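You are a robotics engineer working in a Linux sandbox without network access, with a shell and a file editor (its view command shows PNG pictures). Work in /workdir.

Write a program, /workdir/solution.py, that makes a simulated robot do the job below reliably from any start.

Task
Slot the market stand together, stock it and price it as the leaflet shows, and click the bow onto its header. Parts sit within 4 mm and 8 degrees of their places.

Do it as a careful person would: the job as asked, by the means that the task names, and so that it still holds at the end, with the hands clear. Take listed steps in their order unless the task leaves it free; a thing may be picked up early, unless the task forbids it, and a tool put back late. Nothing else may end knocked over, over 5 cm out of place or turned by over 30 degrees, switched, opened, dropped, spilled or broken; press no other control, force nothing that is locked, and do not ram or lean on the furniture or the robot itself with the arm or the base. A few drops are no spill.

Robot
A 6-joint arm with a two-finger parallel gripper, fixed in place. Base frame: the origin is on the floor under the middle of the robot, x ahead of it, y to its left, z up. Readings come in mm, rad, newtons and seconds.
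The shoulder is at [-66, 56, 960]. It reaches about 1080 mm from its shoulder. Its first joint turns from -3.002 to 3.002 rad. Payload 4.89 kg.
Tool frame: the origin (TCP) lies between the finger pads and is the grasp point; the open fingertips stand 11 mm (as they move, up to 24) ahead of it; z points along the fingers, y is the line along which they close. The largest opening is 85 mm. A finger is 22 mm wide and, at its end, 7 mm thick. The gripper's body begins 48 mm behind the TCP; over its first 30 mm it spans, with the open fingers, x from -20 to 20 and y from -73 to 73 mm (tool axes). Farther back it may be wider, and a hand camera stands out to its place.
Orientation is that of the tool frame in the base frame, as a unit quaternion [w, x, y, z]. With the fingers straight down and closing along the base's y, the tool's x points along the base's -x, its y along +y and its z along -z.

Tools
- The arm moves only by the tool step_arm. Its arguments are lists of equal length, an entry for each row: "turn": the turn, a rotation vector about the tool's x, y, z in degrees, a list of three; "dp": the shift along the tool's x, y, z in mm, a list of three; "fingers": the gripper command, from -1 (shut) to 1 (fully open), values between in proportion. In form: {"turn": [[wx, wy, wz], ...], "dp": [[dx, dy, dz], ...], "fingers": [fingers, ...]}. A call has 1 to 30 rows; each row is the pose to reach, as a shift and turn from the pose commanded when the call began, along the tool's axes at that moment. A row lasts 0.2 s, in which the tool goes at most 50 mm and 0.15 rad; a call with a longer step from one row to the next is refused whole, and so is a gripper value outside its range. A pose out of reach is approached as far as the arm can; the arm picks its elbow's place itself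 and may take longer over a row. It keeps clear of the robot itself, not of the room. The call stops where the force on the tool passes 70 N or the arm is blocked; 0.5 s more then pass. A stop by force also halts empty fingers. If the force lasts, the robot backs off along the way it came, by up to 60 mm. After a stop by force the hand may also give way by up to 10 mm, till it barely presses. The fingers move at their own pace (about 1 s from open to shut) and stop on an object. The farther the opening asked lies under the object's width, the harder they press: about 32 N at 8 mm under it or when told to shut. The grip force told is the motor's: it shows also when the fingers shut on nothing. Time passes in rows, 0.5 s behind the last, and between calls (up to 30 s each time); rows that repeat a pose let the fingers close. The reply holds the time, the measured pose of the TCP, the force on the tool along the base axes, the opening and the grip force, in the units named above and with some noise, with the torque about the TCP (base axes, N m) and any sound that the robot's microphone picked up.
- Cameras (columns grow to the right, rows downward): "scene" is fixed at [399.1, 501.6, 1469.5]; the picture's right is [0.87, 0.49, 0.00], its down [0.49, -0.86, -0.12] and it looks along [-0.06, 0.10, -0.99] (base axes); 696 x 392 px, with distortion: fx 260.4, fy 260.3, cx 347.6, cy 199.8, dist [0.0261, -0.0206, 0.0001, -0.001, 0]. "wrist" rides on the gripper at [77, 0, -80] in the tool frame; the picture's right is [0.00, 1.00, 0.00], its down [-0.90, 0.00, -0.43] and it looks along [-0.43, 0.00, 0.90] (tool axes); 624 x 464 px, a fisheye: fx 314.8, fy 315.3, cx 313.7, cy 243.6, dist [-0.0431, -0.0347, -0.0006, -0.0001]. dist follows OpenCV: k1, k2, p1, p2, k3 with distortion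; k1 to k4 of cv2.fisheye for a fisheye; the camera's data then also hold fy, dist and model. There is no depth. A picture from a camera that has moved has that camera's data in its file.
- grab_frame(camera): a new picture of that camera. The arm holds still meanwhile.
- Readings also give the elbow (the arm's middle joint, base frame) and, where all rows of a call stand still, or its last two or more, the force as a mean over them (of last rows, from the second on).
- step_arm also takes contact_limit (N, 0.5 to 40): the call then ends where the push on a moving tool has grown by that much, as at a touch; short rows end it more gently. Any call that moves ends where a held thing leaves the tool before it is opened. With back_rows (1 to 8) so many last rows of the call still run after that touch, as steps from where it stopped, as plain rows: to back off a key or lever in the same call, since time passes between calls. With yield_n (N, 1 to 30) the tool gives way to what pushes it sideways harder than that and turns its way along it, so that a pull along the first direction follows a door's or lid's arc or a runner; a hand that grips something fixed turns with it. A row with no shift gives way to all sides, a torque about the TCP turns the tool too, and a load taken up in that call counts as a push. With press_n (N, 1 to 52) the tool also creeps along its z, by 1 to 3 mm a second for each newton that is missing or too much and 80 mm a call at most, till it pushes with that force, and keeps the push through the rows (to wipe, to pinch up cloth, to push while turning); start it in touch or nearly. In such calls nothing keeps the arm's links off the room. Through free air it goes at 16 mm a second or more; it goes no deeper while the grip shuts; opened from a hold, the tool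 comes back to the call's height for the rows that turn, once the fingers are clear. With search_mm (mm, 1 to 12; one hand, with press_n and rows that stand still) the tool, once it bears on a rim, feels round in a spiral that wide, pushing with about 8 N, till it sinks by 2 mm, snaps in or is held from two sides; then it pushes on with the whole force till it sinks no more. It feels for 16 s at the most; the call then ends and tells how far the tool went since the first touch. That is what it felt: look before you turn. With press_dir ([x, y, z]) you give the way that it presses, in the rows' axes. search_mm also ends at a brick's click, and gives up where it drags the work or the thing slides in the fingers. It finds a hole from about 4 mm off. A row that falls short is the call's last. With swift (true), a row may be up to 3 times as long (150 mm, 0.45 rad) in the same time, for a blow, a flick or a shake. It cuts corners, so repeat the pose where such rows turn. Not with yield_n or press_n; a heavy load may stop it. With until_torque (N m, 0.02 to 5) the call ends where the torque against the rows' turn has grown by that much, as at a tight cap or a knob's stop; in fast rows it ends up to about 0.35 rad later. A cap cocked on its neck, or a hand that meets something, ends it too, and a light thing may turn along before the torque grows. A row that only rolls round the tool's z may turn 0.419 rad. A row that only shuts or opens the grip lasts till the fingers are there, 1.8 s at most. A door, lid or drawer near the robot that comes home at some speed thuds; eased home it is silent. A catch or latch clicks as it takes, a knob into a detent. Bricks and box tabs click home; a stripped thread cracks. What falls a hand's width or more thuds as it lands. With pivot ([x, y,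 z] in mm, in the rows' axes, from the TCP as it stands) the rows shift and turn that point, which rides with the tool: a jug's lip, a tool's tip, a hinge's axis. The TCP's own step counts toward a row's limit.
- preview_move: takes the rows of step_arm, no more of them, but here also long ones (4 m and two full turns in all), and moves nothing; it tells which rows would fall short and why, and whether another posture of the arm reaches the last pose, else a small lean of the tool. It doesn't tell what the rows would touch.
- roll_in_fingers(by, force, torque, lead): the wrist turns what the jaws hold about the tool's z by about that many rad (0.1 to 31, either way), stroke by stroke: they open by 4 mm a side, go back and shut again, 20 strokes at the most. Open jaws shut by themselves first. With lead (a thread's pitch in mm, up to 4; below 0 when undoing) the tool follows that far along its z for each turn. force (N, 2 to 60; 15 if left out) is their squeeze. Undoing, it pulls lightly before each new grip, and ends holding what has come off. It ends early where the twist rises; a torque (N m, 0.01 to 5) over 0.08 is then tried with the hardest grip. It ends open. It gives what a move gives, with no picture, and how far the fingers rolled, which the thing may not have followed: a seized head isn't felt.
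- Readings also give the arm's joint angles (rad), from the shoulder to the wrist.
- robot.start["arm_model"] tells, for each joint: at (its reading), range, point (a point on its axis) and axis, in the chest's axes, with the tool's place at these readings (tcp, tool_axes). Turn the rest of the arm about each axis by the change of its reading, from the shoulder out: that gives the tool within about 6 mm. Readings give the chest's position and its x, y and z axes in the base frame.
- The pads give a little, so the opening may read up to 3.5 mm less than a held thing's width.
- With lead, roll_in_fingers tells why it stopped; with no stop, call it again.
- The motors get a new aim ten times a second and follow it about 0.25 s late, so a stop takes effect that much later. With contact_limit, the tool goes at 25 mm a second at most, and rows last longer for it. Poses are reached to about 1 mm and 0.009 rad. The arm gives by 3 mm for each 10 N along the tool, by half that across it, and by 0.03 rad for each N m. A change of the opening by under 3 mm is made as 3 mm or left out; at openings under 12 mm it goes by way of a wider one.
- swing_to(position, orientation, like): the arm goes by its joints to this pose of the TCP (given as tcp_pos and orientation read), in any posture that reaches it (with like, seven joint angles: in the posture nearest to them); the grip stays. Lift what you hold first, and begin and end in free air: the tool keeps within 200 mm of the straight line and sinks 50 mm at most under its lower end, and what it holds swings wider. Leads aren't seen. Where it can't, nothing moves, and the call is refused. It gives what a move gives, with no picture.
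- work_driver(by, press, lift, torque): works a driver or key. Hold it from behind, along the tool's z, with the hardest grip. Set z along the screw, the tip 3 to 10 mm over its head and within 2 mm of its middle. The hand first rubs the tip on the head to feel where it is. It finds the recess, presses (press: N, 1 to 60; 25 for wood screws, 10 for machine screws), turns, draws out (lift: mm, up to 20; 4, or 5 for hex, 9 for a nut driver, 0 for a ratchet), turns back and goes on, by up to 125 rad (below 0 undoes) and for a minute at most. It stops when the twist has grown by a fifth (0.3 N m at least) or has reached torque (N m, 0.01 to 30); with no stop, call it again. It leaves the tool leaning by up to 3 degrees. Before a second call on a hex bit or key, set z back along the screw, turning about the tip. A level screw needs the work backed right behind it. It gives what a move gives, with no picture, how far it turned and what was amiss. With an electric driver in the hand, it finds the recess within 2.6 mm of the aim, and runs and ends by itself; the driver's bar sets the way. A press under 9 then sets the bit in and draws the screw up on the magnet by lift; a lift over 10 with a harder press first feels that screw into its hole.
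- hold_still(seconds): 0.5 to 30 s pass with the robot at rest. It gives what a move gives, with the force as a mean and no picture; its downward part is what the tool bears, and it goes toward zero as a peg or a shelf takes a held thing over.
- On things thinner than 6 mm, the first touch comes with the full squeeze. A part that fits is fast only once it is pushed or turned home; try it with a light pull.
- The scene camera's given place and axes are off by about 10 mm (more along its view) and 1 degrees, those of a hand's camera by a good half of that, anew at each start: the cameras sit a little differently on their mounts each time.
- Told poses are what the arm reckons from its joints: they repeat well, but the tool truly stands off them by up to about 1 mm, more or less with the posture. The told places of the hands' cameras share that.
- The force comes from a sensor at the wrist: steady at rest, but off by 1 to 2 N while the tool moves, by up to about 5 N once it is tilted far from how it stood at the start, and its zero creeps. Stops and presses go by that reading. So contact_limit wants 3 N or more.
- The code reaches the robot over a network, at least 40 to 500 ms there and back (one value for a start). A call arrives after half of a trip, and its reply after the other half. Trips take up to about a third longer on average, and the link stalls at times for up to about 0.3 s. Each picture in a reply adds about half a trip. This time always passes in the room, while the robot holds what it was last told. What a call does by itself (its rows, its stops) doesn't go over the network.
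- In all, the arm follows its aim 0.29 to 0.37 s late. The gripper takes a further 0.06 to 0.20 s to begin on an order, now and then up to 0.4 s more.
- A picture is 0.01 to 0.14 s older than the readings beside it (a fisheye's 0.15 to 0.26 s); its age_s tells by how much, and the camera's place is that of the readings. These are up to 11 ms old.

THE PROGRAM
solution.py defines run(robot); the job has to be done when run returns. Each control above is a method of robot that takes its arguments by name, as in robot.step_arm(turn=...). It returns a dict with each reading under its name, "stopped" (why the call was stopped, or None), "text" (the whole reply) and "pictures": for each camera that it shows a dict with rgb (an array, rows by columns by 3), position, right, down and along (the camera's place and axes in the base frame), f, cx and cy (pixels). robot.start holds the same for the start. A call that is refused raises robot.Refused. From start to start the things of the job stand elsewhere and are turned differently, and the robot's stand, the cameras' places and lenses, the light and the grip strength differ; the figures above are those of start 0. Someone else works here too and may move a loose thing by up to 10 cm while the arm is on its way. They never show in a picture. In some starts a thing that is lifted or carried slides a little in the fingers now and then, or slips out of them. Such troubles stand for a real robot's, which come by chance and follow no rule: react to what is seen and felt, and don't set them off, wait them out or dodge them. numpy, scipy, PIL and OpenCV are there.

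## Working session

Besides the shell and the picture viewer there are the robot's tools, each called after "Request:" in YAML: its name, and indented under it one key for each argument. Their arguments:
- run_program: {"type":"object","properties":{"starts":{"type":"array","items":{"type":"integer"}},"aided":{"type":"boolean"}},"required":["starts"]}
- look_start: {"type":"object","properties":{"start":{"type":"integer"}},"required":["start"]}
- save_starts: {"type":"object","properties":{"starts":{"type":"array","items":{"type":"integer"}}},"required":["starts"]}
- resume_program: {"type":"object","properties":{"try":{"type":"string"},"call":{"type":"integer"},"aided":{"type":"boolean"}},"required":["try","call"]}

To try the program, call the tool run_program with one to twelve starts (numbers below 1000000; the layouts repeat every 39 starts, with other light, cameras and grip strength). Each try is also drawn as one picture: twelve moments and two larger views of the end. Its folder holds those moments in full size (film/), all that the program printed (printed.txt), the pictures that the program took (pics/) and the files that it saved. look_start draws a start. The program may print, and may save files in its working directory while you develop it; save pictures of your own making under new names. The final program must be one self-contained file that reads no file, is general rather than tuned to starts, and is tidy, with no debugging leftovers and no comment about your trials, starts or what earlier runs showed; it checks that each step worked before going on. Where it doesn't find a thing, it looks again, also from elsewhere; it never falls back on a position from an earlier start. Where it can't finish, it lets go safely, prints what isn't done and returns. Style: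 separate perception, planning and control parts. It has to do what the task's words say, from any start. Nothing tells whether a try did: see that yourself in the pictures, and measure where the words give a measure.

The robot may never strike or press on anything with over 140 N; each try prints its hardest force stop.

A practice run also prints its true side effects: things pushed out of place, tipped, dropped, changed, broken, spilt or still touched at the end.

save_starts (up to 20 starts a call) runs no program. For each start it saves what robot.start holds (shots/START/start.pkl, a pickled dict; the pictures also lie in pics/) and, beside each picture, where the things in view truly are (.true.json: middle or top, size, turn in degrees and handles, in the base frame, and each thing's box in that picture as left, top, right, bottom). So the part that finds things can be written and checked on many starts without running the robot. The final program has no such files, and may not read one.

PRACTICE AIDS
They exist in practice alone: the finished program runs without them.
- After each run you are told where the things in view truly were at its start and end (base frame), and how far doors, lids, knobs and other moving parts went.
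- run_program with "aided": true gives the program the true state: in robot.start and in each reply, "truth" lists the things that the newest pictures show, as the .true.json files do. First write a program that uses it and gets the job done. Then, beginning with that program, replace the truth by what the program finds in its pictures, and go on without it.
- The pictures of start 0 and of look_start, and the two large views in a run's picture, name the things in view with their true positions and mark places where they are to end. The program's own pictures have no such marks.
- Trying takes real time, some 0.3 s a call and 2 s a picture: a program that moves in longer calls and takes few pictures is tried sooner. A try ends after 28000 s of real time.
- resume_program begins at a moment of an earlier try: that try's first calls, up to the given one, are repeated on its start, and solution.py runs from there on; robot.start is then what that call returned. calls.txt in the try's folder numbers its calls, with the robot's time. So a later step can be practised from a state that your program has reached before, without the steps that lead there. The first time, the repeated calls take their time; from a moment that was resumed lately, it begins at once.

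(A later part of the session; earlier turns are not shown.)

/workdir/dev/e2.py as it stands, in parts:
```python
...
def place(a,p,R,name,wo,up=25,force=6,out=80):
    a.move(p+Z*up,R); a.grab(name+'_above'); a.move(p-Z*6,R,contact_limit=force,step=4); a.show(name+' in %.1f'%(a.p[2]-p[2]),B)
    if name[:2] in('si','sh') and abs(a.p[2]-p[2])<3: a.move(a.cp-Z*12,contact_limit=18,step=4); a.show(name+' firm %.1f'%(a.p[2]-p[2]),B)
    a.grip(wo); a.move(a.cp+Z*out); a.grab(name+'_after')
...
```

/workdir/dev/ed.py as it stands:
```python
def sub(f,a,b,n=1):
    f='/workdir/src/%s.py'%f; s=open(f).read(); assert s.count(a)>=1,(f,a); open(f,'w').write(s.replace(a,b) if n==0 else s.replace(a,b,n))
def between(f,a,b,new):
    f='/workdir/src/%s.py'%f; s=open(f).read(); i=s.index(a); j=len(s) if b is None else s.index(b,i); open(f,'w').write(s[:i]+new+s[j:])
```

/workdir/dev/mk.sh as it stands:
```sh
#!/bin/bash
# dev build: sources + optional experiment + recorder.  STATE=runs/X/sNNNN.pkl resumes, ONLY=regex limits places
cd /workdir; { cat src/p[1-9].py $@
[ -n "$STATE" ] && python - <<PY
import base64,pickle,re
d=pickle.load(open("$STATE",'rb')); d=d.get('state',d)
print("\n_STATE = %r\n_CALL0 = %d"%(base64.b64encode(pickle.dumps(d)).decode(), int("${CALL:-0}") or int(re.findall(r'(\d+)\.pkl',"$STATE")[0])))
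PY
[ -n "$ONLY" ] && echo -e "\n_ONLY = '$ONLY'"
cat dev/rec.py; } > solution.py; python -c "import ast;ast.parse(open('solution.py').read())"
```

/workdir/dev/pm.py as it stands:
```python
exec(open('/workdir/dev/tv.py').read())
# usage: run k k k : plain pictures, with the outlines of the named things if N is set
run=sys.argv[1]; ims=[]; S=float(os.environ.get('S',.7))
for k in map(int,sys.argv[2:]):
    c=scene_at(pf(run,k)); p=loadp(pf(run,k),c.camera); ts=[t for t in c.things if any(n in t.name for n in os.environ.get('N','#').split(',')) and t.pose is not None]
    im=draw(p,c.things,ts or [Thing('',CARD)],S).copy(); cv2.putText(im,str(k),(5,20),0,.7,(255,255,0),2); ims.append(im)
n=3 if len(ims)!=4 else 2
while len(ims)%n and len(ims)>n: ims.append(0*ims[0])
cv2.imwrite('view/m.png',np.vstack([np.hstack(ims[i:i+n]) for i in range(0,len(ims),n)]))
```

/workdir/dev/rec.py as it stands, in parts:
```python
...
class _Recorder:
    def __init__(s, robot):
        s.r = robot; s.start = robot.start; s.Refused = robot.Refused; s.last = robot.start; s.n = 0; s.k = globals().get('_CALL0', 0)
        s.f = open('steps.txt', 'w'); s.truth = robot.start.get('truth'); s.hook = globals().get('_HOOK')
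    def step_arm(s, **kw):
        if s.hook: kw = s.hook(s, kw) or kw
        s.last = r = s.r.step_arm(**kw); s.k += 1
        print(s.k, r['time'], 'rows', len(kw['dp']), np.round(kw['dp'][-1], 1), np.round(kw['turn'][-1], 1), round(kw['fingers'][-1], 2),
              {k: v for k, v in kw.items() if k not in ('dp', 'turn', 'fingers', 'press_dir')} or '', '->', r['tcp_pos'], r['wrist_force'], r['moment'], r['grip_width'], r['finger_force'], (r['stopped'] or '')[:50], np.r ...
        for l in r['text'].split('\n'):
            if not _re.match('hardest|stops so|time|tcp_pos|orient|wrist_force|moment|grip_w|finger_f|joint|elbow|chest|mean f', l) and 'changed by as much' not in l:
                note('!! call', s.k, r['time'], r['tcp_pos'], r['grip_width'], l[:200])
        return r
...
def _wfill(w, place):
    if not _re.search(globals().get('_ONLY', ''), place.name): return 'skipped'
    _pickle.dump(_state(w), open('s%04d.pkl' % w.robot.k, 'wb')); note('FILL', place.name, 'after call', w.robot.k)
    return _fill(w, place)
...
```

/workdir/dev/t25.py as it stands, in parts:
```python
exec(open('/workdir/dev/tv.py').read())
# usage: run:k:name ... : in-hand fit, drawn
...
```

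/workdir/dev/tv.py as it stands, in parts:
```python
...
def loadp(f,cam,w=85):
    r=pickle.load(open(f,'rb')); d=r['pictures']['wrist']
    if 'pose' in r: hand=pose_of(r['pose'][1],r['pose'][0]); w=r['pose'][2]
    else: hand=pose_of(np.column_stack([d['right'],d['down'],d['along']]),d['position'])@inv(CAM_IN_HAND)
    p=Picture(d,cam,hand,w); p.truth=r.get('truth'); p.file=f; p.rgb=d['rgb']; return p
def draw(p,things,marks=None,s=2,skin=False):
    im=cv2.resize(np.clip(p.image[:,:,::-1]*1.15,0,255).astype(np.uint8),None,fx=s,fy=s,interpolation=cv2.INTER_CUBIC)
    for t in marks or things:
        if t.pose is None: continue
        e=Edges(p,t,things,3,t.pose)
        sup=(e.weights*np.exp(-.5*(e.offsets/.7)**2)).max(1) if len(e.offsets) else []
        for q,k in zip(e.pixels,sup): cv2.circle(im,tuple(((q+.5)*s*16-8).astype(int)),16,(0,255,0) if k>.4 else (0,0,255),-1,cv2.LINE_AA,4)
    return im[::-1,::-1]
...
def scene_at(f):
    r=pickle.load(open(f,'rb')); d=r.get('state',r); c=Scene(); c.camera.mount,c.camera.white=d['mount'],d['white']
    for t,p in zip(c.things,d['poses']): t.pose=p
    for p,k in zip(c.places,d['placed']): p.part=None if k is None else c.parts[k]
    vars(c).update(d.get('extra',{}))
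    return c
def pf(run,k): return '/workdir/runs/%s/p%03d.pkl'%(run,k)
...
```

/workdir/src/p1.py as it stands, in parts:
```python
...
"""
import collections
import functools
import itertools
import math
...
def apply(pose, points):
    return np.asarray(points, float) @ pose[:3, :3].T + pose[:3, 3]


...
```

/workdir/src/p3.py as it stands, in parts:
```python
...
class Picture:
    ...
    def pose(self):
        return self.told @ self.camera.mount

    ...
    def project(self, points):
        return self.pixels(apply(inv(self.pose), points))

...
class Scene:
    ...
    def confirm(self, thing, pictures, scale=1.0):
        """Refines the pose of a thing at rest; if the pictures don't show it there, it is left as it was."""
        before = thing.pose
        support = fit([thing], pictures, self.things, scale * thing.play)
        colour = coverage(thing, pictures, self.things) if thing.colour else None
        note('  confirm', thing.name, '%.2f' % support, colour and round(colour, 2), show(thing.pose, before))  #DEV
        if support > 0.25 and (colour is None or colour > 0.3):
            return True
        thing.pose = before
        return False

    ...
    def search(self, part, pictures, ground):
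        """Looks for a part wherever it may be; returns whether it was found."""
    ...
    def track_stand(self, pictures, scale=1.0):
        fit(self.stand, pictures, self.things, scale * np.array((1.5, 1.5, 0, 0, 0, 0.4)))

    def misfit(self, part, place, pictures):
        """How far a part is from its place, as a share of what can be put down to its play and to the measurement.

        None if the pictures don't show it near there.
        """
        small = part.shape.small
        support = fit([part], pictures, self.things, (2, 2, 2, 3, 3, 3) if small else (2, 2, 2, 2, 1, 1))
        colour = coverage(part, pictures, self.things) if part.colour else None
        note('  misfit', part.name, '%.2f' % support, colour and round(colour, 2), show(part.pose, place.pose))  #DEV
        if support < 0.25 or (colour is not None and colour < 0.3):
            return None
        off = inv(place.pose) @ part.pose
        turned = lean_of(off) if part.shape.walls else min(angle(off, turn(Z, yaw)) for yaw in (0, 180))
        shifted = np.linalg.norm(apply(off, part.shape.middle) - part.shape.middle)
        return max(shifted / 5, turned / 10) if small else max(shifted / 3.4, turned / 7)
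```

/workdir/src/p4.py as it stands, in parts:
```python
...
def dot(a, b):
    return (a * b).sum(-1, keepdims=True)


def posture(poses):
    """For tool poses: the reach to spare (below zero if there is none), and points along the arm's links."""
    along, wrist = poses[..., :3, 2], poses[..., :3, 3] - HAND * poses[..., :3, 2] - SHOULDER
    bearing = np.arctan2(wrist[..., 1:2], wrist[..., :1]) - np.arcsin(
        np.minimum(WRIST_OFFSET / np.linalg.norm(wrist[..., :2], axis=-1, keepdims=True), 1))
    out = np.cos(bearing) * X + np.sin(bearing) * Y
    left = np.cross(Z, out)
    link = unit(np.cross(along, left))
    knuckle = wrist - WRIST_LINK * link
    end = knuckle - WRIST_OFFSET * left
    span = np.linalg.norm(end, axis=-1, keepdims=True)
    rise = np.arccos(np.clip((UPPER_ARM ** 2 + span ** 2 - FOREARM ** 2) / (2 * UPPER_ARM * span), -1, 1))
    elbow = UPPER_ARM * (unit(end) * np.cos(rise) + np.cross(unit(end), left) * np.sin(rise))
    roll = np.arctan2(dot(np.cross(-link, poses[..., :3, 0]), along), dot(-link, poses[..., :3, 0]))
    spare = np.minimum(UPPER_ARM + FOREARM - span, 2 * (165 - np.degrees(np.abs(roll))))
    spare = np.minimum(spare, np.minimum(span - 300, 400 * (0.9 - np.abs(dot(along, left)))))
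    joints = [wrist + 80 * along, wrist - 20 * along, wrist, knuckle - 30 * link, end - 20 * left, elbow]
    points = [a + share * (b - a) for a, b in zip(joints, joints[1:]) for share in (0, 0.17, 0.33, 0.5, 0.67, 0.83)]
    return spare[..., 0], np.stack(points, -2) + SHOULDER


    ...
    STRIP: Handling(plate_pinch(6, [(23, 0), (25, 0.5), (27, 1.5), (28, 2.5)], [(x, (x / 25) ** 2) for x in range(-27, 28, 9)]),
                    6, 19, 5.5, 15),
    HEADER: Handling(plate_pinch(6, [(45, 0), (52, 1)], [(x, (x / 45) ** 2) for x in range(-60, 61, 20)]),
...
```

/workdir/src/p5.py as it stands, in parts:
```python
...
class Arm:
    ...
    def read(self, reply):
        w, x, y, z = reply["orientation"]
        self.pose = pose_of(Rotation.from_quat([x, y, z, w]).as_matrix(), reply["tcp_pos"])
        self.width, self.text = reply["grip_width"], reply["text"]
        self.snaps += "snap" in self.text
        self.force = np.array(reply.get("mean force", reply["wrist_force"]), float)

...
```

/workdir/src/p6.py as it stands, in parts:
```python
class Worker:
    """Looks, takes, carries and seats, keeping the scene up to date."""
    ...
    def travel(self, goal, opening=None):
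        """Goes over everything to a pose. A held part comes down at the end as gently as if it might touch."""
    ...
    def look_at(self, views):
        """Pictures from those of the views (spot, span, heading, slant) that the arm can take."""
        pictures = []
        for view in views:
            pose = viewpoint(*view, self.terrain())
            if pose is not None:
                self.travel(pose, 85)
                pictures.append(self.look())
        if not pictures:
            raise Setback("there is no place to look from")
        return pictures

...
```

```bash
cd /workdir && python - <<'E'
import re,glob,numpy as np
J=[]
for f in glob.glob('runs/038*/steps.txt'):
    if '2422' in f: continue
    for l in open(f):
        m=re.search(r'\[([^\]]*)\] \[[^\]]*\]$',l.strip())
        J.append([float(x) for x in m[1].split(',')])
J=np.array(J); print(J.min(0),J.max(0)); k=np.argsort(J[:,1])[:400:50]; print(J[k])
C={}
for f in glob.glob('runs/03[468]*/log.txt'):
    for l in open(f):
        m=re.match(r'\s+confirm (\w+ \w+|\w+) ([\d.]+) ([\d.]+)',l)
        if m and (float(m[3])<0.42 or float(m[2])<0.3): C.setdefault(m[1].split()[-1],[]).append((float(m[2]),float(m[3])))
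for k,v in C.items(): print(k,sorted(v)[::1+len(v)//30])
E
N=header python dev/pm.py 038_start2623 $(grep -A60 "^DROP" runs/038_start2623/log.txt | grep "   pic" | head -3 | awk '{print $2}'); grep -B12 -A25 "^DROP" runs/038_start2623/log.txt | cut -c1-170
```

```text
[-0.55 -0.18  0.    0.23  1.22  1.11 -1.97] [1.52 1.33 0.   2.34 3.48 2.3  1.66]
[[ 0.9  -0.18  0.    2.34  2.57  1.48 -0.2 ]
 [ 0.98  0.02  0.    2.16  2.61  1.49 -0.17]
 [ 0.78  0.09  0.    2.02  2.7   1.47 -0.16]
 [ 0.98  0.14  0.    1.86  2.43  1.51 -0.14]
 [ 0.86  0.18  0.    1.82  2.41  1.5  -0.14]
 [ 0.87  0.2   0.    1.79  2.42  1.51 -0.13]
 [ 0.6   0.23  0.    2.03  2.7   1.77 -0.87]
 [ 0.87  0.26  0.    1.74  2.42  1.52 -0.13]]
header [(0.01, 0.0), (0.01, 0.0), (0.02, 0.0), (0.06, 0.83), (0.07, 0.82), (0.08, 0.82), (0.08, 0.85), (0.1, 0.79), (0.12, 0.34), (0.14, 0.08), (0.16, 0.04), (0.16, 0.42), (0.16, 0.48), (0.17, 0.04), (0.17, 0.48), (0.18, 0.37), (0.23, 0.03), (0.23, 0.03), (0.23, 0.05), (0.23, 0.05), (0.24, 0.79), (0.27, 0.87), (0.33, 0.34)]
card [(0.02, 0.0), (0.02, 0.0), (0.02, 0.0), (0.03, 0.02), (0.07, 0.38), (0.08, 0.02), (0.1, 0.0), (0.11, 0.01), (0.11, 0.01), (0.12, 0.0), (0.13, 0.0), (0.13, 0.0), (0.13, 0.07), (0.14, 0.0), (0.14, 0.0), (0.14, 0.02), (0.14, 0.04), (0.15, 0.0), (0.2, 0.1), (0.24, 0.02), (0.25, 0.02), (0.3, 0.22), (0.31, 0.28), (0.32, 0.33), (0.51, 0.34), (0.58, 0.29)]
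fizzer [(0.05, 0.0), (0.13, 0.01), (0.28, 0.9), (0.29, 0.82), (0.29, 0.84)]
lotion [(0.02, 0.0), (0.05, 0.0), (0.07, 0.07), (0.09, 0.0)]
bow [(0.24, 0.88), (0.26, 0.93), (0.27, 0.94), (0.28, 0.95), (0.28, 0.96), (0.29, 0.86), (0.29, 0.94), (0.29, 0.94), (0.29, 0.95)]
FILL header after call 613
pulls header [(5.0, 0, 0)]
MOVE header cost 5.0 [42.  0. 36.] 6 30.452846326765346 [ -1. -10.  96.] 
   pic 110 call 617 t 903.2
  confirm header 0.75 0.89 [ 0.3  0.1 -0. ] [-0.3  0.   0.1]
   pic 111 call 621 t 907.0
  confirm header 0.76 0.89 [ 0.  -0.3 -0. ] [-0.1  0.  -0. ]
  confirm header 0.72 0.88 [ 0. -0. -0.] [-0.1 -0.   0. ]
  gripped header 6.1 [ 0.4  0.2 -0.2] [-0.  -0.2 -0.2]
   pic 112 call 626 t 912.2
  in hand 0.68 [ 0.1 -0.1  0.6] [-0.  -0.1  0. ] 0.68 0.67
!! call 628 915.9 [795.6, 487.2, 850.1] 0.0 stopped in row 9: the held thing left the tool; the commanded pose is now the measured one
DROP header [268.6 150.1  29.6] [5.1 0.2 1.2]
SET header it slipped out of the fingers
   pic 113 call 632 t 921.4
   pic 114 call 636 t 926.2
   pic 115 call 640 t 932.2
  tray [81.7] [-0.  -2.5 -0. ] [0. 0. 0.]
  confirm header 0.17 0.04 [ 0.3 -4.9  0. ] [-2.   0.  -0.1]
  search header 0.17 0.43 [-9.5 92.7 11.3] [-90.1   0.9   1.7]
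   pic 116 call 644 t 940.5
   pic 117 call 648 t 946.1
   pic 118 call 652 t 951.6
  tray [79.7] [ 0.  -3.3 -0. ] [0. 0. 0.]
  confirm header 0.23 0.05 [1.5 0.2 0. ] [ 0.2  0.  -0. ]
  search header 0.11 0.02 [-307.6   47.   201.5] [-0.1  0.  -1.8]
   pic 119 call 656 t 957.8
   pic 120 call 660 t 963.5
   pic 121 call 664 t 969.0
  tray [80.6] [-0.2 -3.2 -0. ] [0.  0.  0.1]
  confirm header 0.23 0.03 [-1.2 -4.   0. ] [-1.8 -0.   0. ]
  search header 0.28 0.43 [ 4.6 99.9 11.3] [  -2.4 -125.4 -125.2]
SET header it was not found
   pic 122 call 668 t 978.5
   pic 123 call 672 t 983.3
   pic 124 call 676 t 989.5
  tray [81.] [-0.1 -3.1 -0. ] [0. 0. 0.]
  confirm header 0.14 0.08 [-0.6 -3.8 -0. ] [-1.4  0.   0.1]
```

View /workdir/view/m.png

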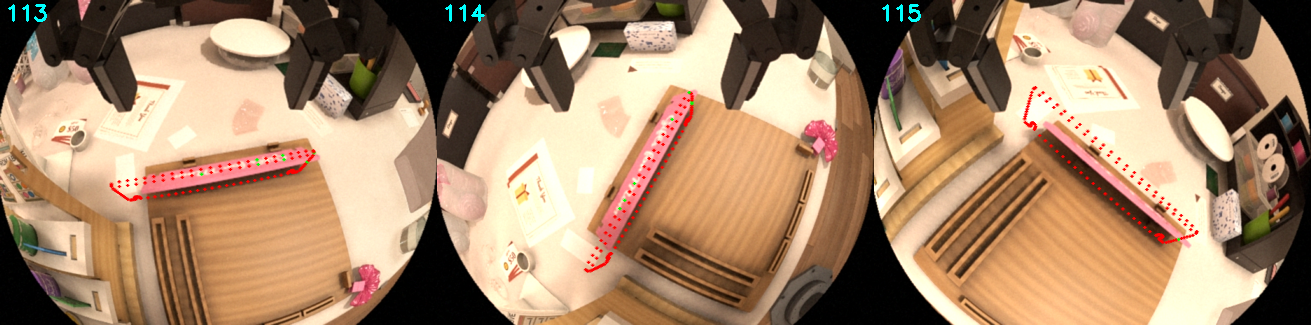

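```bash
cd /workdir && for r in 038_start2340 038_start2380 038_start2704; do echo == $r; grep -A200 "^FILL bow" runs/$r/log.txt | grep -v "   pic\|confirm header\|place moved\|misfit [a-z]* \(fizzer\|candle\|lotion\|card\)\|  tray" | cut -c1-130 | head -64; done
```

```text
== 038_start2340
FILL bow after call 623
  search bow 0.38 0.94 [ 193.  -154.2   12.4] [-79.1 -45.7  47.5]
  search bow 0.40 0.96 [ 192.5 -154.9   12.1] [-79.6 -43.3  47.5]
MOVE bow cost 5.2 [ 0.  3. 35.] 0.0 85 [45. -6.  8.] 
  confirm bow 0.33 0.93 [ 0.2  0.8 -0.1] [ 0.6 -1.2  0.4]
  confirm bow 0.33 0.94 [-0.1  0.5 -0.2] [0.2 0.5 0.2]
  confirm bow 0.33 0.94 [-0.2  0.3 -0.1] [0.3 0.2 0.1]
  gripped bow 65.6 [ 0.3 -0.  -1.4] [0.3 0.2 0.1]
  in hand 0.29 [ 0.7 -0.1  0.4] [ 0.1 -0.1 -0.1] 0.29 0.39 0.22 0.15
  in hand 0.41 [-0.3 -0.2 -1.9] [ 0.1  1.2 -0.1] 0.41 0.53 0.44 0.27
SET bow it has shifted in the fingers
  search bow 0.37 0.94 [ 193.4 -154.8   12. ] [-79.8 -44.5  47.4]
  search bow 0.40 0.97 [ 193.4 -155.3   12.1] [-79.  -43.9  47.6]
MOVE bow cost 4.0 [ 0.  8. 35.] 0.0 85 [ 69. -10.   8.] 
  confirm bow 0.33 0.85 [ 0.4  1.1 -1.4] [ 0.8 -1.8  0.8]
  confirm bow 0.31 0.88 [-0.2  0.1  0.8] [ 0.7 -0.1  0.2]
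  confirm bow 0.29 0.86 [0.2 0.1 0. ] [ 0.2 -0.6 -0.1]
  gripped bow 65.9 [ 0.4 -0.3 -0.9] [-0.1  0.3 -0.1]
  in hand 0.40 [-0.2  0.4  0.8] [-0.   0.9  0.1] 0.40 0.45 0.43 0.27
  in hand 0.55 [-0.2  0.1 -0.9] [-0.  -1.3  0. ] 0.55 0.60
  seat 0 left 12.2 [ 1.   1.1 -1.9]
  in hand 0.57 [ 0.7 -0.1 -0.3] [ 0.  -0.9 -0. ] 0.57 0.59
  seat 1 left 11.5 [ 1.2  1.5 -1.2]
  seat 2 left 11.4 [ 0.9  0.9 -1.7]
  seat 3 left 11.4 [ 0.9  1.1 -1.7]
  in hand 0.57 [ 0.3 -0.1 -0.8] [-0. -1. -0.] 0.57 0.57
  seat 4 left 11.6 [ 0.9  0.9 -1.9]
  seat 5 left 11.6 [ 1.2  0.9 -1.6]
  seat 6 left 11.4 [ 0.7  1.  -1.9]
  in hand 0.57 [ 0.1 -0.  -0.4] [ 0.  -0.6 -0. ] 0.57 0.58
  seat 7 left 4.9 [ 0.9  1.  -1.9]
    firm 4.7 [ 0.4  0.6 -1.6] click 0
    firm 4.7 [ 0.5  0.8 -1.1] click 0
    firm 4.9 [0.8 1.3 0. ] click 1.5
    firm 4.7 [ 1.7  0.7 -1.7] click -1.5
    firm 4.5 [ 0.5  1.1 -1.8] click 3
    firm 4.4 [ 1.   1.2 -1.7] click -3
  seat 8 left 16.9 [-0.9 -0.6 -2.7]
  seat 9 left 7.1 [ 0.9  1.  -2.2]
    wiggle 2.4 [5.  4.5 3.7]
    firm 1.7 [ 3.8  3.6 -1.5] click 0
    firm 0.9 [ 3.   3.1 -1.9] click 0
    firm 0.2 [ 5.5  6.2 14.4] click 1.5
!! call 790 1170.7 [548.4, 667.3, 1052.8] 78.7 heard: snap
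    firm -1.3 [ 7.9  6.3 11.7] click -1.5
  misfit bow 0.43 0.97 [0.4 0.7 0.2] [ 0.  -0.6  0.9]
  confirm bow 0.38 0.98 [-0.   0.2  0. ] [ 0. -0.  0.]
final review
== 038_start2380
FILL bow after call 591
  search bow 0.38 0.96 [ 124.6 -131.3   21. ] [59.4 90.8 74.2]
  search bow 0.40 0.96 [ 123.8 -127.    22.7] [69.  88.2 72.4]
MOVE bow cost 8.0 [ 0. -7. 50.] 0.0 85 [35.  6. -9.] REST
  confirm bow 0.34 0.92 [-2.   1.2  0.6] [-1.8  1.  -0.4]
  confirm bow 0.32 0.84 [-0.3 -1.  -0.6] [-0.8  0.5 -0.1]
  confirm bow 0.30 0.89 [0.3 0.5 0.9] [ 0.5 -0.2 -0.3]
  gripped bow 65.9 [-0.7  0.  -1.5] [ 0.2 -0.1  0.3]
  in hand 0.24 [ 0.3  0.3 -0.1] [ 0.1 -0.7  0.1] 0.24 0.25 0.19 0.10
  in hand 0.17 [-0.5  0.  -0.5] [ 0.  -0.8  0. ] 0.17 0.19 0.14 0.04
SET bow it has shifted in the fingers
  search bow 0.41 0.95 [ 124.3 -127.3   25. ] [67.  90.  70.3]
  search bow 0.38 0.93 [ 124.8 -124.3   15.8] [-78.5  61.9 -62.9]
MOVE bow cost 7.4 [ 0.  9. 46.] 0.0 85 [ 5.  1. -9.] REST
  confirm bow 0.39 0.91 [ 4.  -2.7  5.1] [-1.4 -4.5 -1.3]
  confirm bow 0.31 0.93 [-1.3 -0.5  1. ] [-0.2  0.7  2.5]
  confirm bow 0.32 0.91 [ 1.4 -0.2  0.1] [ 0.2 -1.6 -1.6]
  gripped bow 65.7 [ 0.3  0.1 -0.9] [-0.1 -0.   0.1]
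  in hand 0.52 [ 4.7  0.7 -7.9] [0.1 5.7 0.4] 0.37 0.52 0.46 0.40
  in hand 0.49 [ 0.1  0.1 -0.5] [ 0.  -0.5  0. ] 0.49 0.53
SET bow it does not sit right
  search bow 0.55 0.97 [ 2.2 -2.1 17.3] [ -5.4 117.4 134. ]
  search bow 0.52 0.98 [ 2.3 -1.3 15.1] [   3.1 -115.3 -137.2]
MOVE bow cost 2.5 [ 0. -8. 34.] 0.0 85 [ 63. -16.  14.] 
  confirm bow 0.54 0.97 [0.5 0.2 0. ] [ 0.  -0.4  1.2]
  confirm bow 0.60 0.99 [0.  0.  0.4] [ 0.3 -0.1  1. ]
  confirm bow 0.55 0.98 [ 0.   0.1 -0. ] [0.2 0.  0. ]
  gripped bow 65.9 [ 0.3 -0.1 -1.6] [ 0.2 -0.2  0.5]
  in hand 0.81 [-0.2  0.6  0.6] [-0.1 -0.5  0.1] 0.81 0.82
  in hand 0.68 [ 0.2  0.3 -0.3] [-0. -0.  0.] 0.68 0.72
  seat 0 left 4.2 [-1.3 -0.3  0.6]
!! call 731 1057.3 [393.8, 664.4, 1052.4] 78.8 heard: snap
    firm -0.5 [-2.8 -0.6 16. ] click 0
  misfit bow 0.55 0.98 [ 0.1 -0.4  0.2] [  -0.2   -1.5 -179.8]
  confirm bow 0.49 0.98 [ 0.1  0.3 -0. ] [0.1 0.  0. ]
final review
== 038_start2704
FILL bow after call 589
MOVE bow cost 0.1 [ 0. -1. 29.] 0 85 [ 5. -1.  8.] 
  confirm bow 0.55 0.98 [-1.3  1.  -0.1] [-0.2  0.1  0.1]
  confirm bow 0.51 0.99 [ 0.1  0.6 -0.1] [0.  0.1 0. ]
  confirm bow 0.51 0.99 [-0.1  0.  -0. ] [-0.  0. -0.]
!! call 599 984.9 [658.8, 294.4, 822.4] 71.5 stopped in row 1: the held thing left the tool; the commanded pose is now the measure
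  gripped bow 71.5 [0.4 0.4 0.4] [-0.1  0.1  0.2]
  in hand 0.56 [-1.2 -0.6 -0.2] [ 0.3 -0.6 -0. ] 0.56 0.58
  in hand 0.64 [1.6 0.6 0.6] [-0.2  0.7  0. ] 0.64 0.70
  seat 0 left 1.7 [-1.1 -0.6  1.5]
!! call 614 1012.3 [470.6, 723.0, 1057.8] 77.2 heard: snap
    firm 0.5 [-2.  -2.3 16.5] click 0
  misfit bow 0.60 1.0 [-0.4  0.1  0.1] [  -2.7   -0.6 -179.9]
  confirm bow 0.52 0.99 [ 0.1 -0.   0. ] [-0.  0.  0.]
final review
```

```bash
cd /workdir && cat dev/t25.py | head -30; grep -A40 "^FILL bow" runs/038_start2340/log.txt | grep "pic\|MOVE" | cut -c1-12 | tr '\n' ' '; grep -A30 "^FILL bow" runs/038_start2380/log.txt | grep "pic\|MOVE" | cut -c1-12 | tr '\n' ' '
cat > dev/crop.py <<'E'
exec(open('/workdir/dev/tv.py').read())
# crop.py run:k:name[:j] ... : crops round a thing in picture k, with its outline from the state of picture j (default k+1 unless held)
ims=[]; R=int(os.environ.get('R',65)); W=int(os.environ.get('W',300))
for a in sys.argv[1:]:
    run,k,name,*j=a.split(':'); k=int(k); c=scene_at(pf(run,int(j[0]) if j else k)); p=loadp(pf(run,k),c.camera)
    t=min([t for t in c.things if name in t.name and t.pose is not None],key=lambda t:np.linalg.norm(t.middle-p.hand[:3,3]))
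    q=p.project(t.middle); r=int(R*p.focal[0]/np.linalg.norm(t.middle-p.pose[:3,3])); s=W/2/r
    im=draw(p,c.things,[t],s); H,Wd=im.shape[:2]; x,y=Wd-q[0]*s,H-q[1]*s
    im=cv2.getRectSubPix(np.ascontiguousarray(im),(W,W),(float(x),float(y))); cv2.putText(im,str(k),(5,20),0,.7,(255,255,0),2); ims.append(im)
n=int(os.environ.get('C',4))
while len(ims)%n and len(ims)>n: ims.append(0*ims[0])
cv2.imwrite('view/m.png',np.vstack([np.hstack(ims[i:i+n]) for i in range(0,len(ims),n)]))
E
```

```text
exec(open('/workdir/dev/tv.py').read())
# usage: run:k:name ... : in-hand fit, drawn
ims=[]
for a in sys.argv[1:]:
    run,k,name=a.split(':')[:3]; k=int(k); c=scene_at(pf(run,k)); p=loadp(pf(run,k),c.camera); w=pickle.load(open(pf(run,k),'rb'))['pose'][2]
    t=min([t for t in c.parts if t.pose is not None and name in t.name],key=lambda t:np.linalg.norm(t.middle-p.hand[:3,3]))
    if run.startswith('035'): t.pose=p.hand@inv(loadp(pf('034_start1502',99),c.camera).hand)@t.pose@leaning(6)
    c.fit_in_hand(t,p,w); print(a,truth_off(p,t))
    im=draw(p,c.things,[t],1.5)[:640,218:718].copy(); cv2.putText(im,a[9:],(5,20),0,.7,(255,255,0),2); ims.append(im)
n=min(4,len(ims))
while len(ims)%n: ims.append(0*ims[0])
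cv2.imwrite('view/m.png',np.vstack([np.hstack(ims[i:i+n]) for i in range(0,len(ims),n)]))
   pic 114 c    pic 115 c    pic 116 c    pic 117 c    pic 118 c    pic 119 c MOVE bow cos    pic 120 c    pic 121 c    pic 122 c    pic 123 c    pic 124 c    pic 125 c    pic 126 c    pic 127 c    pic 128 c    pic 129 c MOVE bow cos    pic 130 c    pic 131 c    pic 132 c    pic 133 c    pic 107 c    pic 108 c    pic 109 c    pic 110 c    pic 111 c    pic 112 c MOVE bow cos    pic 113 c    pic 114 c    pic 115 c    pic 116 c    pic 117 c    pic 118 c    pic 119 c    pic 120 c    pic 121 c    pic 122 c 
```

```bash
cd /workdir && A=038_start2340; B=038_start2380; C=6 W=260 R=55 python dev/crop.py $A:117:bow:120 $A:118:bow:120 $A:119:bow:120 $A:122:bow $A:123:bow $A:134:bow $B:110:bow:113 $B:111:bow:113 $B:112:bow:113 $B:114:bow $B:115:bow $B:116:bow
```

```text
(no output)
```

View /workdir/view/m.png

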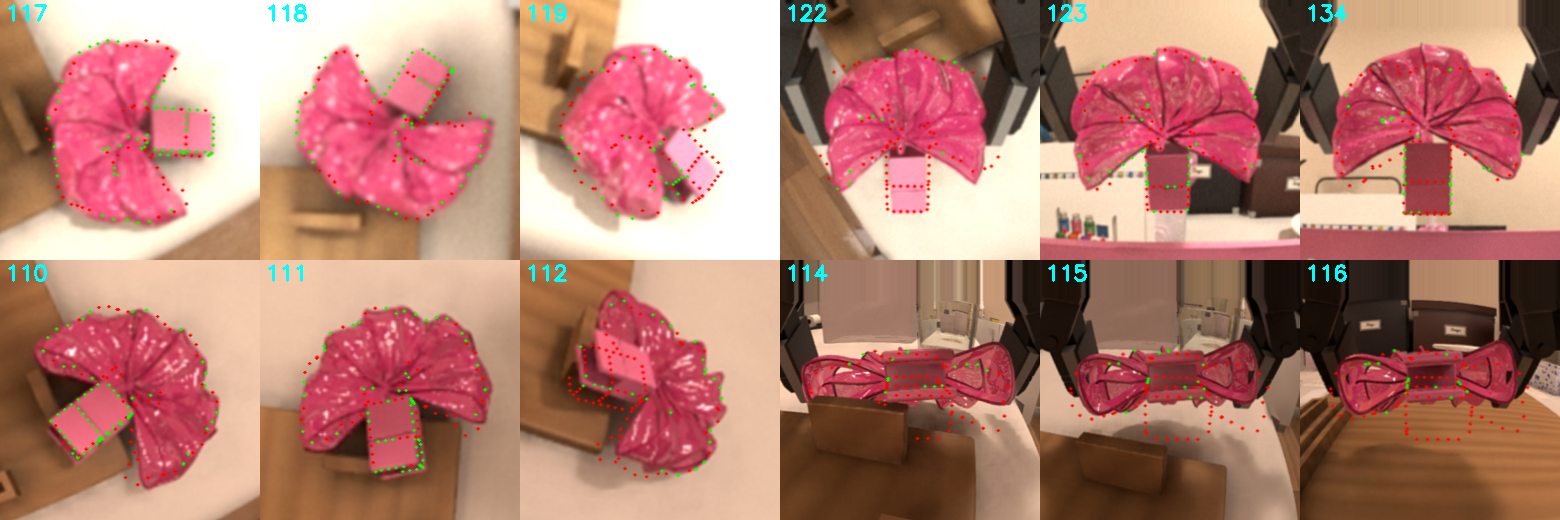

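```bash
cd /workdir && python - <<'E'
exec(open('/workdir/dev/ed.py').read())
sub('p3',"if support > 0.25 and (colour is None or colour > 0.3):\n            return True","if support > 0.25 and (colour is None or colour > (0.18 if support > 0.45 else 0.3)):\n            return True")
sub('p3',"if support < 0.25 or (colour is not None and colour < 0.3):","if support < 0.25 or (colour is not None and colour < (0.18 if support > 0.45 else 0.3)):")
sub('p3',"else (2, 2, 2, 2, 1, 1))","else (2, 2, 3, 2, 2, 1))")
sub('p3',"        return max(shifted / 5, turned / 10) if small else max(shifted / 3.4, turned / 7)",
"""        risen = (apply(off, part.shape.skin) - part.shape.skin)[:, 2].max()
        return max(shifted / 5, turned / 10) if small else max(shifted / 3.4, turned / 7, risen / 4)""")
sub('p4',"""    spare = np.minimum(spare, np.minimum(span - 300, 400 * (0.9 - np.abs(dot(along, left)))))
""","""    spare = np.min([spare, span - 300, dot(elbow, out) + 130, 400 * (0.9 - np.abs(dot(along, left)))], 0)
""")
sub('p4',"6, 19, 5.5, 15)","6, 19, 3.5, 15)")
sub('p6',"""                self.travel(pose, 85)
                pictures.append""","""                with contextlib.suppress(Setback):
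                    self.travel(pose, 85)
                pictures.append""")
sub('p1',"import collections\n","import collections\nimport contextlib\n")
E
cat > dev/t34.py <<'E'
exec(open('/workdir/dev/tv.py').read())
import re
# misfit of the large parts at their first inspection
note=lambda *a:None
for run in sys.argv[1:]:
    L=open('runs/%s/log.txt'%run).read().split('\n'); o=[]
    for i,l in enumerate(L):
        if l.startswith('FILL'): pn=l[5:].split(' after')[0]
        m=re.match(r'  misfit ([a-z ]*(side|strip|shelf|header)) ',l)
        if m and L[i-1].startswith('   pic') and not L[i-2].startswith('   pic'):
            k=int(L[i-1].split()[1]); c=scene_at(pf(run,k)); p=loadp(pf(run,k),c.camera); t=next(t for t in c.parts if t.name==m[1]); pl=next(p for p in c.places if p.name==pn)
            c.track_stand([p]); v=c.misfit(t,pl,[p]); o.append('%s %s'%(pn[:1]+m[2][:3],v and round(v,1)))
    print(run,*o)
E
python dev/t34.py $(ls runs | grep ^038)
```

```text
038_start2340 lsid 0.2 rsid 0.3 nstr 0.3 fshe 0.2 mshe 0.2 bshe 0.2 hhea 0.2
038_start2380 lsid 0.2 rsid 0.2 nstr 2.6 fshe 0.2 mshe 0.2 bshe 0.2 hhea 0.2
038_start2422 lsid 0.2 rsid 0.2 nstr 0.4 fshe 0.2 mshe 0.1 bshe 2.9 bshe 0.2
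038_start2462 lsid 0.2 rsid 0.2 nstr 0.3 fshe 0.2 mshe 0.2 bshe 0.2 hhea 0.1
038_start2502 lsid 0.3 rsid 0.1 nstr 0.3 fshe 0.2 mshe 0.2 bshe 0.1 hhea 0.1
038_start2542 lsid 0.2 rsid 0.2 nstr 0.3 fshe 0.2 mshe 0.4 bshe 0.2 hhea 0.2
038_start2582 lsid 0.4 rsid 0.2 nstr 0.3 fshe 0.3 mshe 0.2 bshe 0.2 hhea 0.1
038_start2623 lsid 0.2 rsid 0.2 nstr 0.3 fshe 0.2 mshe 0.2 bshe 0.2
038_start2664 lsid 0.1 rsid 0.2 nstr 0.2 fshe 0.1 mshe 0.1 bshe 0.1 hhea 0.2
038_start2704 lsid 0.2 rsid 0.2 nstr 0.4 fshe 0.3 mshe 0.3 bshe 0.2 hhea 0.1
038_start2744 lsid 0.2 rsid 0.1 nstr 0.2 fshe 0.1 mshe 0.1 bshe 0.2 hhea 0.2
038_start2785 lsid 0.2 rsid 0.3 nstr 0.4 fshe 0.3 mshe 0.2 bshe 0.2 hhea 0.2
```

```bash
cd /workdir && python - <<'E'
s=open('dev/rec.py').read()
s=s.replace("""        s.last = r = s.r.step_arm(**kw); s.k += 1
""","""        w, drop = s.worker, False
        if w and w.held and '_DROP' in globals() and _re.search(_DROP, w.held.name) and w.held.name not in s.dropped and len(kw['dp']) > 3 \\
                and 'contact_limit' not in kw and 'press_n' not in kw and s.random.random() < len(kw['dp']) / 22 and len(s.dropped) < globals().get('_MAXDROP', 99):
            k = int(s.random.integers(1, len(kw['dp']))); s.dropped.add(w.held.name); drop = True
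            kw = {key: (v + v[-1:] * 4)[:k + 4] for key, v in kw.items()}; kw['fingers'][k:] = [min(1, (w.arm.width + 25) / 42.5 - 1)] * 4
        s.last = r = s.r.step_arm(**kw); s.k += 1
        if drop: r = dict(r, stopped='the held thing left the tool'); note('INDUCED', w.held.name)
""")
s=s.replace("s.hook = globals().get('_HOOK')","s.hook = globals().get('_HOOK')\n        s.dropped = set(); s.random = np.random.default_rng(int(abs(robot.start['pictures']['wrist']['position'][0]) * 1000))")
s=s.replace("""    if not _re.search(globals().get('_ONLY', ''), place.name): return 'skipped'
""","""    if not _re.search(globals().get('_ONLY', ''), place.name): return 'skipped'
""")
open('dev/rec.py','w').write(s)
s=open('dev/mk.sh').read()
s=s.replace("""cat dev/rec.py;""","""[ -n "$DROP" ] && echo -e "\\n_DROP = '$DROP'\\n_MAXDROP = ${MAXDROP:-99}"
cat dev/rec.py;""")
open('dev/mk.sh','w').write(s)
E
cat >> dev/rec.py <<'E'
if '_ONLY' in globals():
    _build = Worker.build
    Worker.build = lambda w: {k: v for k, v in _build(w).items() if _re.search(_ONLY, k)}
E
ONLY='side|strip|shelf' DROP='strip|shelf' dev/mk.sh
```

```text
(no output)
```

Request:
run_program:
  starts: [3017,3058,3100,3141,3183,3224]
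  aided: true

```text
start 3017: the program ran to its end; ended at 3000 s after 1839 calls; force stops 0; side effects: none; picture: runs/039_start3017/film.png
truly, at the start (base frame, mm): plywood stand base middle [399.0, 659.0, 769.0], turned -45.0 degrees; stepped side middle [527.0, 538.0, 884.0], turned -47.0 degrees; stepped side middle [552.0, 512.0, 884.0], turned -47.0 degrees; pink header board middle [739.0, 562.0, 799.0], turned -47.0 degrees; teal name strip middle [718.0, 542.0, 781.0], turned -47.0 degrees; white stand shelf middle [122.0, 822.0, 783.0], turned -45.0 degrees; pink bath fizzer middle [598.0, 399.0, 790.0], turned -47.0 degrees; blue bath fizzer middle [640.0, 353.0, 790.0], turned -47.0 degrees; yellow bath fizzer middle [555.0, 444.0, 790.0], turned -47.0 degrees; yellow price card middle [550.0, 368.0, 792.0], turned -47.0 degrees; white stand shelf middle [182.0, 882.0, 783.0], turned -45.0 degrees; green votive candle middle [688.0, 399.0, 793.0], turned -47.0 degrees; orange votive candle middle [603.0, 489.0, 793.0], turned -47.0 degrees; purple votive candle middle [646.0, 444.0, 793.0], turned -47.0 degrees; green price card middle [590.0, 326.0, 792.0], turned -47.0 degrees; white stand shelf middle [243.0, 943.0, 783.0], turned -45.0 degrees
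truly, at the end (base frame, mm): plywood stand base middle [418.0, 680.0, 769.0], turned -44.0 degrees; stepped side middle [337.0, 757.0, 883.0], turned -44.0 degrees; stepped side middle [498.0, 601.0, 883.0], turned -44.0 degrees; pink header board middle [740.0, 563.0, 799.0], turned -47.0 degrees; teal name strip middle [346.0, 604.0, 794.0], turned -44.0 degrees; white stand shelf middle [344.0, 685.0, 806.0], turned 37.0 degrees; pink bath fizzer middle [597.0, 398.0, 790.0], turned -47.0 degrees; blue bath fizzer middle [640.0, 353.0, 790.0], turned -47.0 degrees; yellow bath fizzer middle [555.0, 443.0, 790.0], turned -47.0 degrees; white stand shelf middle [184.0, 775.0, 796.0], turned -49.0 degrees; green votive candle middle [688.0, 398.0, 793.0], turned -47.0 degrees; orange votive candle middle [603.0, 488.0, 793.0], turned -47.0 degrees; purple votive candle middle [645.0, 443.0, 793.0], turned -47.0 degrees; white stand shelf middle [417.0, 678.0, 850.0], turned -44.0 degrees; blue mini lotion middle [651.0, 534.0, 804.0], turned -47.0 degrees; pink mini lotion middle [693.0, 489.0, 804.0], turned -47.0 degrees
Not done: front shelf, as it does not go into its place.
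Not done: back shelf, as there is no way to take it.
calls 1838 pics 365 cpu 388 time 2999.4

start 3058: the program ran to its end; ended at 851 s after 491 calls; force stops 0; side effects: stand shelf on the floor; stand shelf on the floor; picture: runs/039_start3058/film.png
truly, at the start (base frame, mm): plywood stand base middle [398.0, 661.0, 769.0], turned -45.0 degrees; stepped side middle [522.0, 534.0, 884.0], turned -45.0 degrees; stepped side middle [548.0, 508.0, 884.0], turned -45.0 degrees; pink header board middle [733.0, 564.0, 799.0], turned -45.0 degrees; teal name strip middle [713.0, 543.0, 781.0], turned -45.0 degrees; white stand shelf middle [133.0, 808.0, 783.0], turned -44.0 degrees; pink bath fizzer middle [597.0, 396.0, 790.0], turned -45.0 degrees; blue bath fizzer middle [641.0, 352.0, 790.0], turned -45.0 degrees; yellow bath fizzer middle [553.0, 440.0, 790.0], turned -45.0 degrees; yellow price card middle [550.0, 364.0, 792.0], turned -45.0 degrees; white stand shelf middle [192.0, 869.0, 783.0], turned -44.0 degrees; green votive candle middle [687.0, 399.0, 793.0], turned -45.0 degrees; orange votive candle middle [600.0, 486.0, 793.0], turned -45.0 degrees; purple votive candle middle [643.0, 443.0, 793.0], turned -45.0 degrees; green price card middle [591.0, 323.0, 792.0], turned -45.0 degrees; white stand shelf middle [251.0, 930.0, 783.0], turned -44.0 degrees
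truly, at the end (base frame, mm): plywood stand base middle [398.0, 661.0, 769.0], turned -45.0 degrees; stepped side middle [477.0, 581.0, 883.0], turned -45.0 degrees; stepped side middle [319.0, 740.0, 883.0], turned -45.0 degrees; pink header board middle [733.0, 564.0, 799.0], turned -45.0 degrees; teal name strip middle [563.0, 472.0, 780.0], turned -43.0 degrees; white stand shelf middle [-298.0, 853.0, 7.0], turned -64.0 degrees; pink bath fizzer middle [597.0, 396.0, 790.0], turned -45.0 degrees; blue bath fizzer middle [641.0, 352.0, 790.0], turned -45.0 degrees; yellow bath fizzer middle [551.0, 438.0, 790.0], turned -44.0 degrees; yellow price card middle [550.0, 364.0, 792.0], turned -45.0 degrees; white stand shelf middle [106.0, 476.0, 7.0], turned -84.0 degrees; green votive candle middle [687.0, 399.0, 793.0], turned -45.0 degrees; orange votive candle middle [600.0, 487.0, 793.0], turned -45.0 degrees; purple votive candle middle [644.0, 443.0, 793.0], turned -45.0 degrees; green price card middle [591.0, 323.0, 792.0], turned -45.0 degrees; white stand shelf middle [353.0, 616.0, 815.0], turned -45.0 degrees
Not done: name strip, as there is no way to take it.
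Not done: middle shelf, as there is no way to take it.
Not done: back shelf, as there is no way to take it.
calls 491 pics 114 cpu 133 time 850.6

start 3100: the program ran to its end; ended at 1552 s after 898 calls; force stops 0; side effects: none; picture: runs/039_start3100/film.png
truly, at the start (base frame, mm): plywood stand base middle [468.0, 652.0, 769.0], turned -47.0 degrees; stepped side middle [605.0, 527.0, 884.0], turned -48.0 degrees; stepped side middle [629.0, 500.0, 884.0], turned -48.0 degrees; pink header board middle [818.0, 546.0, 799.0], turned -48.0 degrees; teal name strip middle [796.0, 526.0, 781.0], turned -48.0 degrees; white stand shelf middle [175.0, 823.0, 783.0], turned -46.0 degrees; pink bath fizzer middle [673.0, 386.0, 790.0], turned -48.0 degrees; blue bath fizzer middle [714.0, 339.0, 790.0], turned -48.0 degrees; yellow bath fizzer middle [631.0, 432.0, 790.0], turned -48.0 degrees; yellow price card middle [624.0, 356.0, 792.0], turned -48.0 degrees; white stand shelf middle [236.0, 881.0, 783.0], turned -46.0 degrees; green votive candle middle [780.0, 380.0, 793.0], turned 130.0 degrees; orange votive candle middle [680.0, 476.0, 793.0], turned -48.0 degrees; purple votive candle middle [722.0, 430.0, 793.0], turned -48.0 degrees; green price card middle [663.0, 313.0, 792.0], turned -48.0 degrees; white stand shelf middle [297.0, 940.0, 783.0], turned -46.0 degrees
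truly, at the end (base frame, mm): plywood stand base middle [456.0, 641.0, 769.0], turned -47.0 degrees; stepped side middle [532.0, 558.0, 883.0], turned -47.0 degrees; stepped side middle [379.0, 722.0, 883.0], turned -47.0 degrees; pink header board middle [817.0, 545.0, 799.0], turned -48.0 degrees; teal name strip middle [379.0, 569.0, 794.0], turned -47.0 degrees; white stand shelf middle [407.0, 595.0, 822.0], turned -48.0 degrees; pink bath fizzer middle [672.0, 385.0, 790.0], turned -48.0 degrees; blue bath fizzer middle [714.0, 339.0, 790.0], turned -48.0 degrees; yellow bath fizzer middle [631.0, 431.0, 790.0], turned -48.0 degrees; yellow price card middle [624.0, 356.0, 792.0], turned -48.0 degrees; white stand shelf middle [295.0, 805.0, 804.0], turned -74.0 degrees; green votive candle middle [780.0, 380.0, 793.0], turned 130.0 degrees; orange votive candle middle [680.0, 476.0, 793.0], turned -48.0 degrees; purple votive candle middle [721.0, 429.0, 793.0], turned -48.0 degrees; green price card middle [662.0, 313.0, 792.0], turned -48.0 degrees; white stand shelf middle [338.0, 860.0, 784.0], turned -76.0 degrees
Not done: middle shelf, as the fingers met something.
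Not done: back shelf, as the fingers met something.
calls 898 pics 203 cpu 141 time 1551.7

start 3141: the program ran to its end; ended at 1220 s after 594 calls; force stops 0; side effects: none; picture: runs/039_start3141/film.png
truly, at the start (base frame, mm): plywood stand base middle [425.0, 569.0, 769.0], turned -44.0 degrees; stepped side middle [554.0, 421.0, 884.0], turned -44.0 degrees; stepped side middle [580.0, 396.0, 884.0], turned -44.0 degrees; pink header board middle [765.0, 453.0, 799.0], turned -44.0 degrees; teal name strip middle [744.0, 432.0, 781.0], turned -44.0 degrees; white stand shelf middle [157.0, 716.0, 783.0], turned -45.0 degrees; pink bath fizzer middle [630.0, 284.0, 790.0], turned -44.0 degrees; blue bath fizzer middle [674.0, 241.0, 790.0], turned -44.0 degrees; yellow bath fizzer middle [585.0, 327.0, 790.0], turned -44.0 degrees; yellow price card middle [584.0, 251.0, 792.0], turned -44.0 degrees; white stand shelf middle [217.0, 776.0, 783.0], turned -45.0 degrees; green votive candle middle [720.0, 288.0, 793.0], turned -44.0 degrees; orange votive candle middle [632.0, 375.0, 793.0], turned -44.0 degrees; purple votive candle middle [676.0, 331.0, 793.0], turned -44.0 degrees; green price card middle [624.0, 211.0, 792.0], turned -44.0 degrees; white stand shelf middle [278.0, 837.0, 783.0], turned -45.0 degrees
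truly, at the end (base frame, mm): plywood stand base middle [425.0, 569.0, 769.0], turned -44.0 degrees; stepped side middle [345.0, 647.0, 883.0], turned -44.0 degrees; stepped side middle [504.0, 491.0, 883.0], turned -44.0 degrees; pink header board middle [765.0, 453.0, 799.0], turned -44.0 degrees; teal name strip middle [663.0, 390.0, 779.0], turned -45.0 degrees; white stand shelf middle [380.0, 523.0, 816.0], turned -44.0 degrees; yellow bath fizzer middle [585.0, 327.0, 790.0], turned -44.0 degrees; white stand shelf middle [370.0, 537.0, 830.0], turned -45.0 degrees; orange votive candle middle [632.0, 375.0, 793.0], turned -45.0 degrees; white stand shelf middle [251.0, 683.0, 821.0], turned -50.0 degrees; blue price card middle [543.0, 291.0, 792.0], turned -44.0 degrees; shelf board middle [218.0, 777.0, 768.0], turned -45.0 degrees; fern gift bow middle [255.0, 1092.0, 986.0], turned -43.0 degrees; market stand leaflet middle [418.0, 843.0, 908.0], turned -45.0 degrees; fern gift bag front handle middle [266.0, 1107.0, 1003.0], turned -43.0 degrees; fern gift bag back handle middle [295.0, 1143.0, 1009.0], turned -45.0 degrees
Not done: name strip, as there is no way to take it.
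Not done: front shelf, as there is no way to take it.
Not done: middle shelf, as there is no way to take it.
Not done: back shelf, as there is no way to take it.
calls 594 pics 142 cpu 141 time 1219.6

start 3183: the program ran to its end; ended at 941 s after 560 calls; force stops 0; side effects: stand shelf on the floor; picture: runs/039_start3183/film.png
truly, at the start (base frame, mm): plywood stand base middle [296.0, 686.0, 769.0], turned -39.0 degrees; stepped side middle [434.0, 557.0, 884.0], turned -45.0 degrees; stepped side middle [459.0, 531.0, 884.0], turned -45.0 degrees; pink header board middle [645.0, 587.0, 799.0], turned -45.0 degrees; teal name strip middle [625.0, 566.0, 781.0], turned -45.0 degrees; white stand shelf middle [16.0, 858.0, 783.0], turned -45.0 degrees; pink bath fizzer middle [508.0, 419.0, 790.0], turned -45.0 degrees; blue bath fizzer middle [552.0, 375.0, 790.0], turned -45.0 degrees; yellow bath fizzer middle [465.0, 463.0, 790.0], turned -45.0 degrees; yellow price card middle [462.0, 387.0, 792.0], turned -45.0 degrees; white stand shelf middle [76.0, 918.0, 783.0], turned -45.0 degrees; green votive candle middle [599.0, 422.0, 793.0], turned -45.0 degrees; orange votive candle middle [511.0, 510.0, 793.0], turned -45.0 degrees; purple votive candle middle [555.0, 466.0, 793.0], turned -45.0 degrees; green price card middle [502.0, 347.0, 792.0], turned -45.0 degrees; white stand shelf middle [136.0, 978.0, 783.0], turned -45.0 degrees
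truly, at the end (base frame, mm): plywood stand base middle [296.0, 685.0, 769.0], turned -38.0 degrees; stepped side middle [216.0, 747.0, 883.0], turned -38.0 degrees; stepped side middle [391.0, 608.0, 883.0], turned -38.0 degrees; pink header board middle [644.0, 586.0, 799.0], turned -45.0 degrees; teal name strip middle [549.0, 517.0, 779.0], turned -45.0 degrees; pink bath fizzer middle [507.0, 418.0, 790.0], turned -45.0 degrees; blue bath fizzer middle [551.0, 374.0, 790.0], turned -45.0 degrees; yellow bath fizzer middle [464.0, 462.0, 790.0], turned -45.0 degrees; yellow price card middle [461.0, 386.0, 792.0], turned -45.0 degrees; white stand shelf middle [259.0, 632.0, 816.0], turned -38.0 degrees; green votive candle middle [598.0, 421.0, 793.0], turned -45.0 degrees; orange votive candle middle [510.0, 509.0, 793.0], turned -45.0 degrees; purple votive candle middle [554.0, 465.0, 793.0], turned -45.0 degrees; green price card middle [501.0, 346.0, 792.0], turned -45.0 degrees; white stand shelf middle [148.0, 842.0, 821.0], turned -56.0 degrees; blue mini lotion middle [558.0, 556.0, 804.0], turned -45.0 degrees
Not done: name strip, as there is no way to take it.
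Not done: middle shelf, as there is no way to take it.
Not done: back shelf, as there is no way to take it.
calls 560 pics 132 cpu 152 time 940.6

start 3224: the program ran to its end; ended at 1160 s after 668 calls; force stops 0; side effects: stand shelf on the floor; picture: runs/039_start3224/film.png
truly, at the start (base frame, mm): plywood stand base middle [427.0, 563.0, 769.0], turned -47.0 degrees; stepped side middle [557.0, 428.0, 884.0], turned -45.0 degrees; stepped side middle [583.0, 402.0, 884.0], turned -45.0 degrees; pink header board middle [768.0, 458.0, 799.0], turned -45.0 degrees; teal name strip middle [748.0, 437.0, 781.0], turned -45.0 degrees; white stand shelf middle [118.0, 750.0, 783.0], turned -46.0 degrees; pink bath fizzer middle [632.0, 290.0, 790.0], turned -45.0 degrees; blue bath fizzer middle [676.0, 246.0, 790.0], turned -45.0 degrees; yellow bath fizzer middle [588.0, 334.0, 790.0], turned -45.0 degrees; yellow price card middle [586.0, 258.0, 792.0], turned -45.0 degrees; white stand shelf middle [179.0, 809.0, 783.0], turned -46.0 degrees; green votive candle middle [733.0, 291.0, 793.0], turned -57.0 degrees; orange votive candle middle [635.0, 381.0, 793.0], turned -45.0 degrees; purple votive candle middle [679.0, 337.0, 793.0], turned -45.0 degrees; green price card middle [626.0, 218.0, 792.0], turned -45.0 degrees; white stand shelf middle [240.0, 868.0, 783.0], turned -46.0 degrees
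truly, at the end (base frame, mm): plywood stand base middle [427.0, 563.0, 769.0], turned -47.0 degrees; stepped side middle [350.0, 645.0, 883.0], turned -47.0 degrees; stepped side middle [502.0, 480.0, 883.0], turned -47.0 degrees; pink header board middle [768.0, 458.0, 799.0], turned -45.0 degrees; teal name strip middle [593.0, 373.0, 781.0], turned -43.0 degrees; white stand shelf middle [121.0, 714.0, 7.0], turned 160.0 degrees; pink bath fizzer middle [632.0, 290.0, 790.0], turned -45.0 degrees; blue bath fizzer middle [676.0, 246.0, 790.0], turned -45.0 degrees; white stand shelf middle [379.0, 519.0, 815.0], turned -47.0 degrees; green votive candle middle [733.0, 291.0, 793.0], turned -57.0 degrees; orange votive candle middle [635.0, 381.0, 793.0], turned -45.0 degrees; purple votive candle middle [679.0, 337.0, 793.0], turned -45.0 degrees; green price card middle [626.0, 218.0, 792.0], turned -45.0 degrees; white stand shelf middle [266.0, 701.0, 818.0], turned -61.0 degrees; blue mini lotion middle [682.0, 427.0, 804.0], turned -45.0 degrees; pink mini lotion middle [725.0, 384.0, 804.0], turned -45.0 degrees
Not done: name strip, as there is no way to take it.
Not done: middle shelf, as there is no way to take it.
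Not done: back shelf, as there is no way to take it.
calls 667 pics 157 cpu 183 time 1159.9
```

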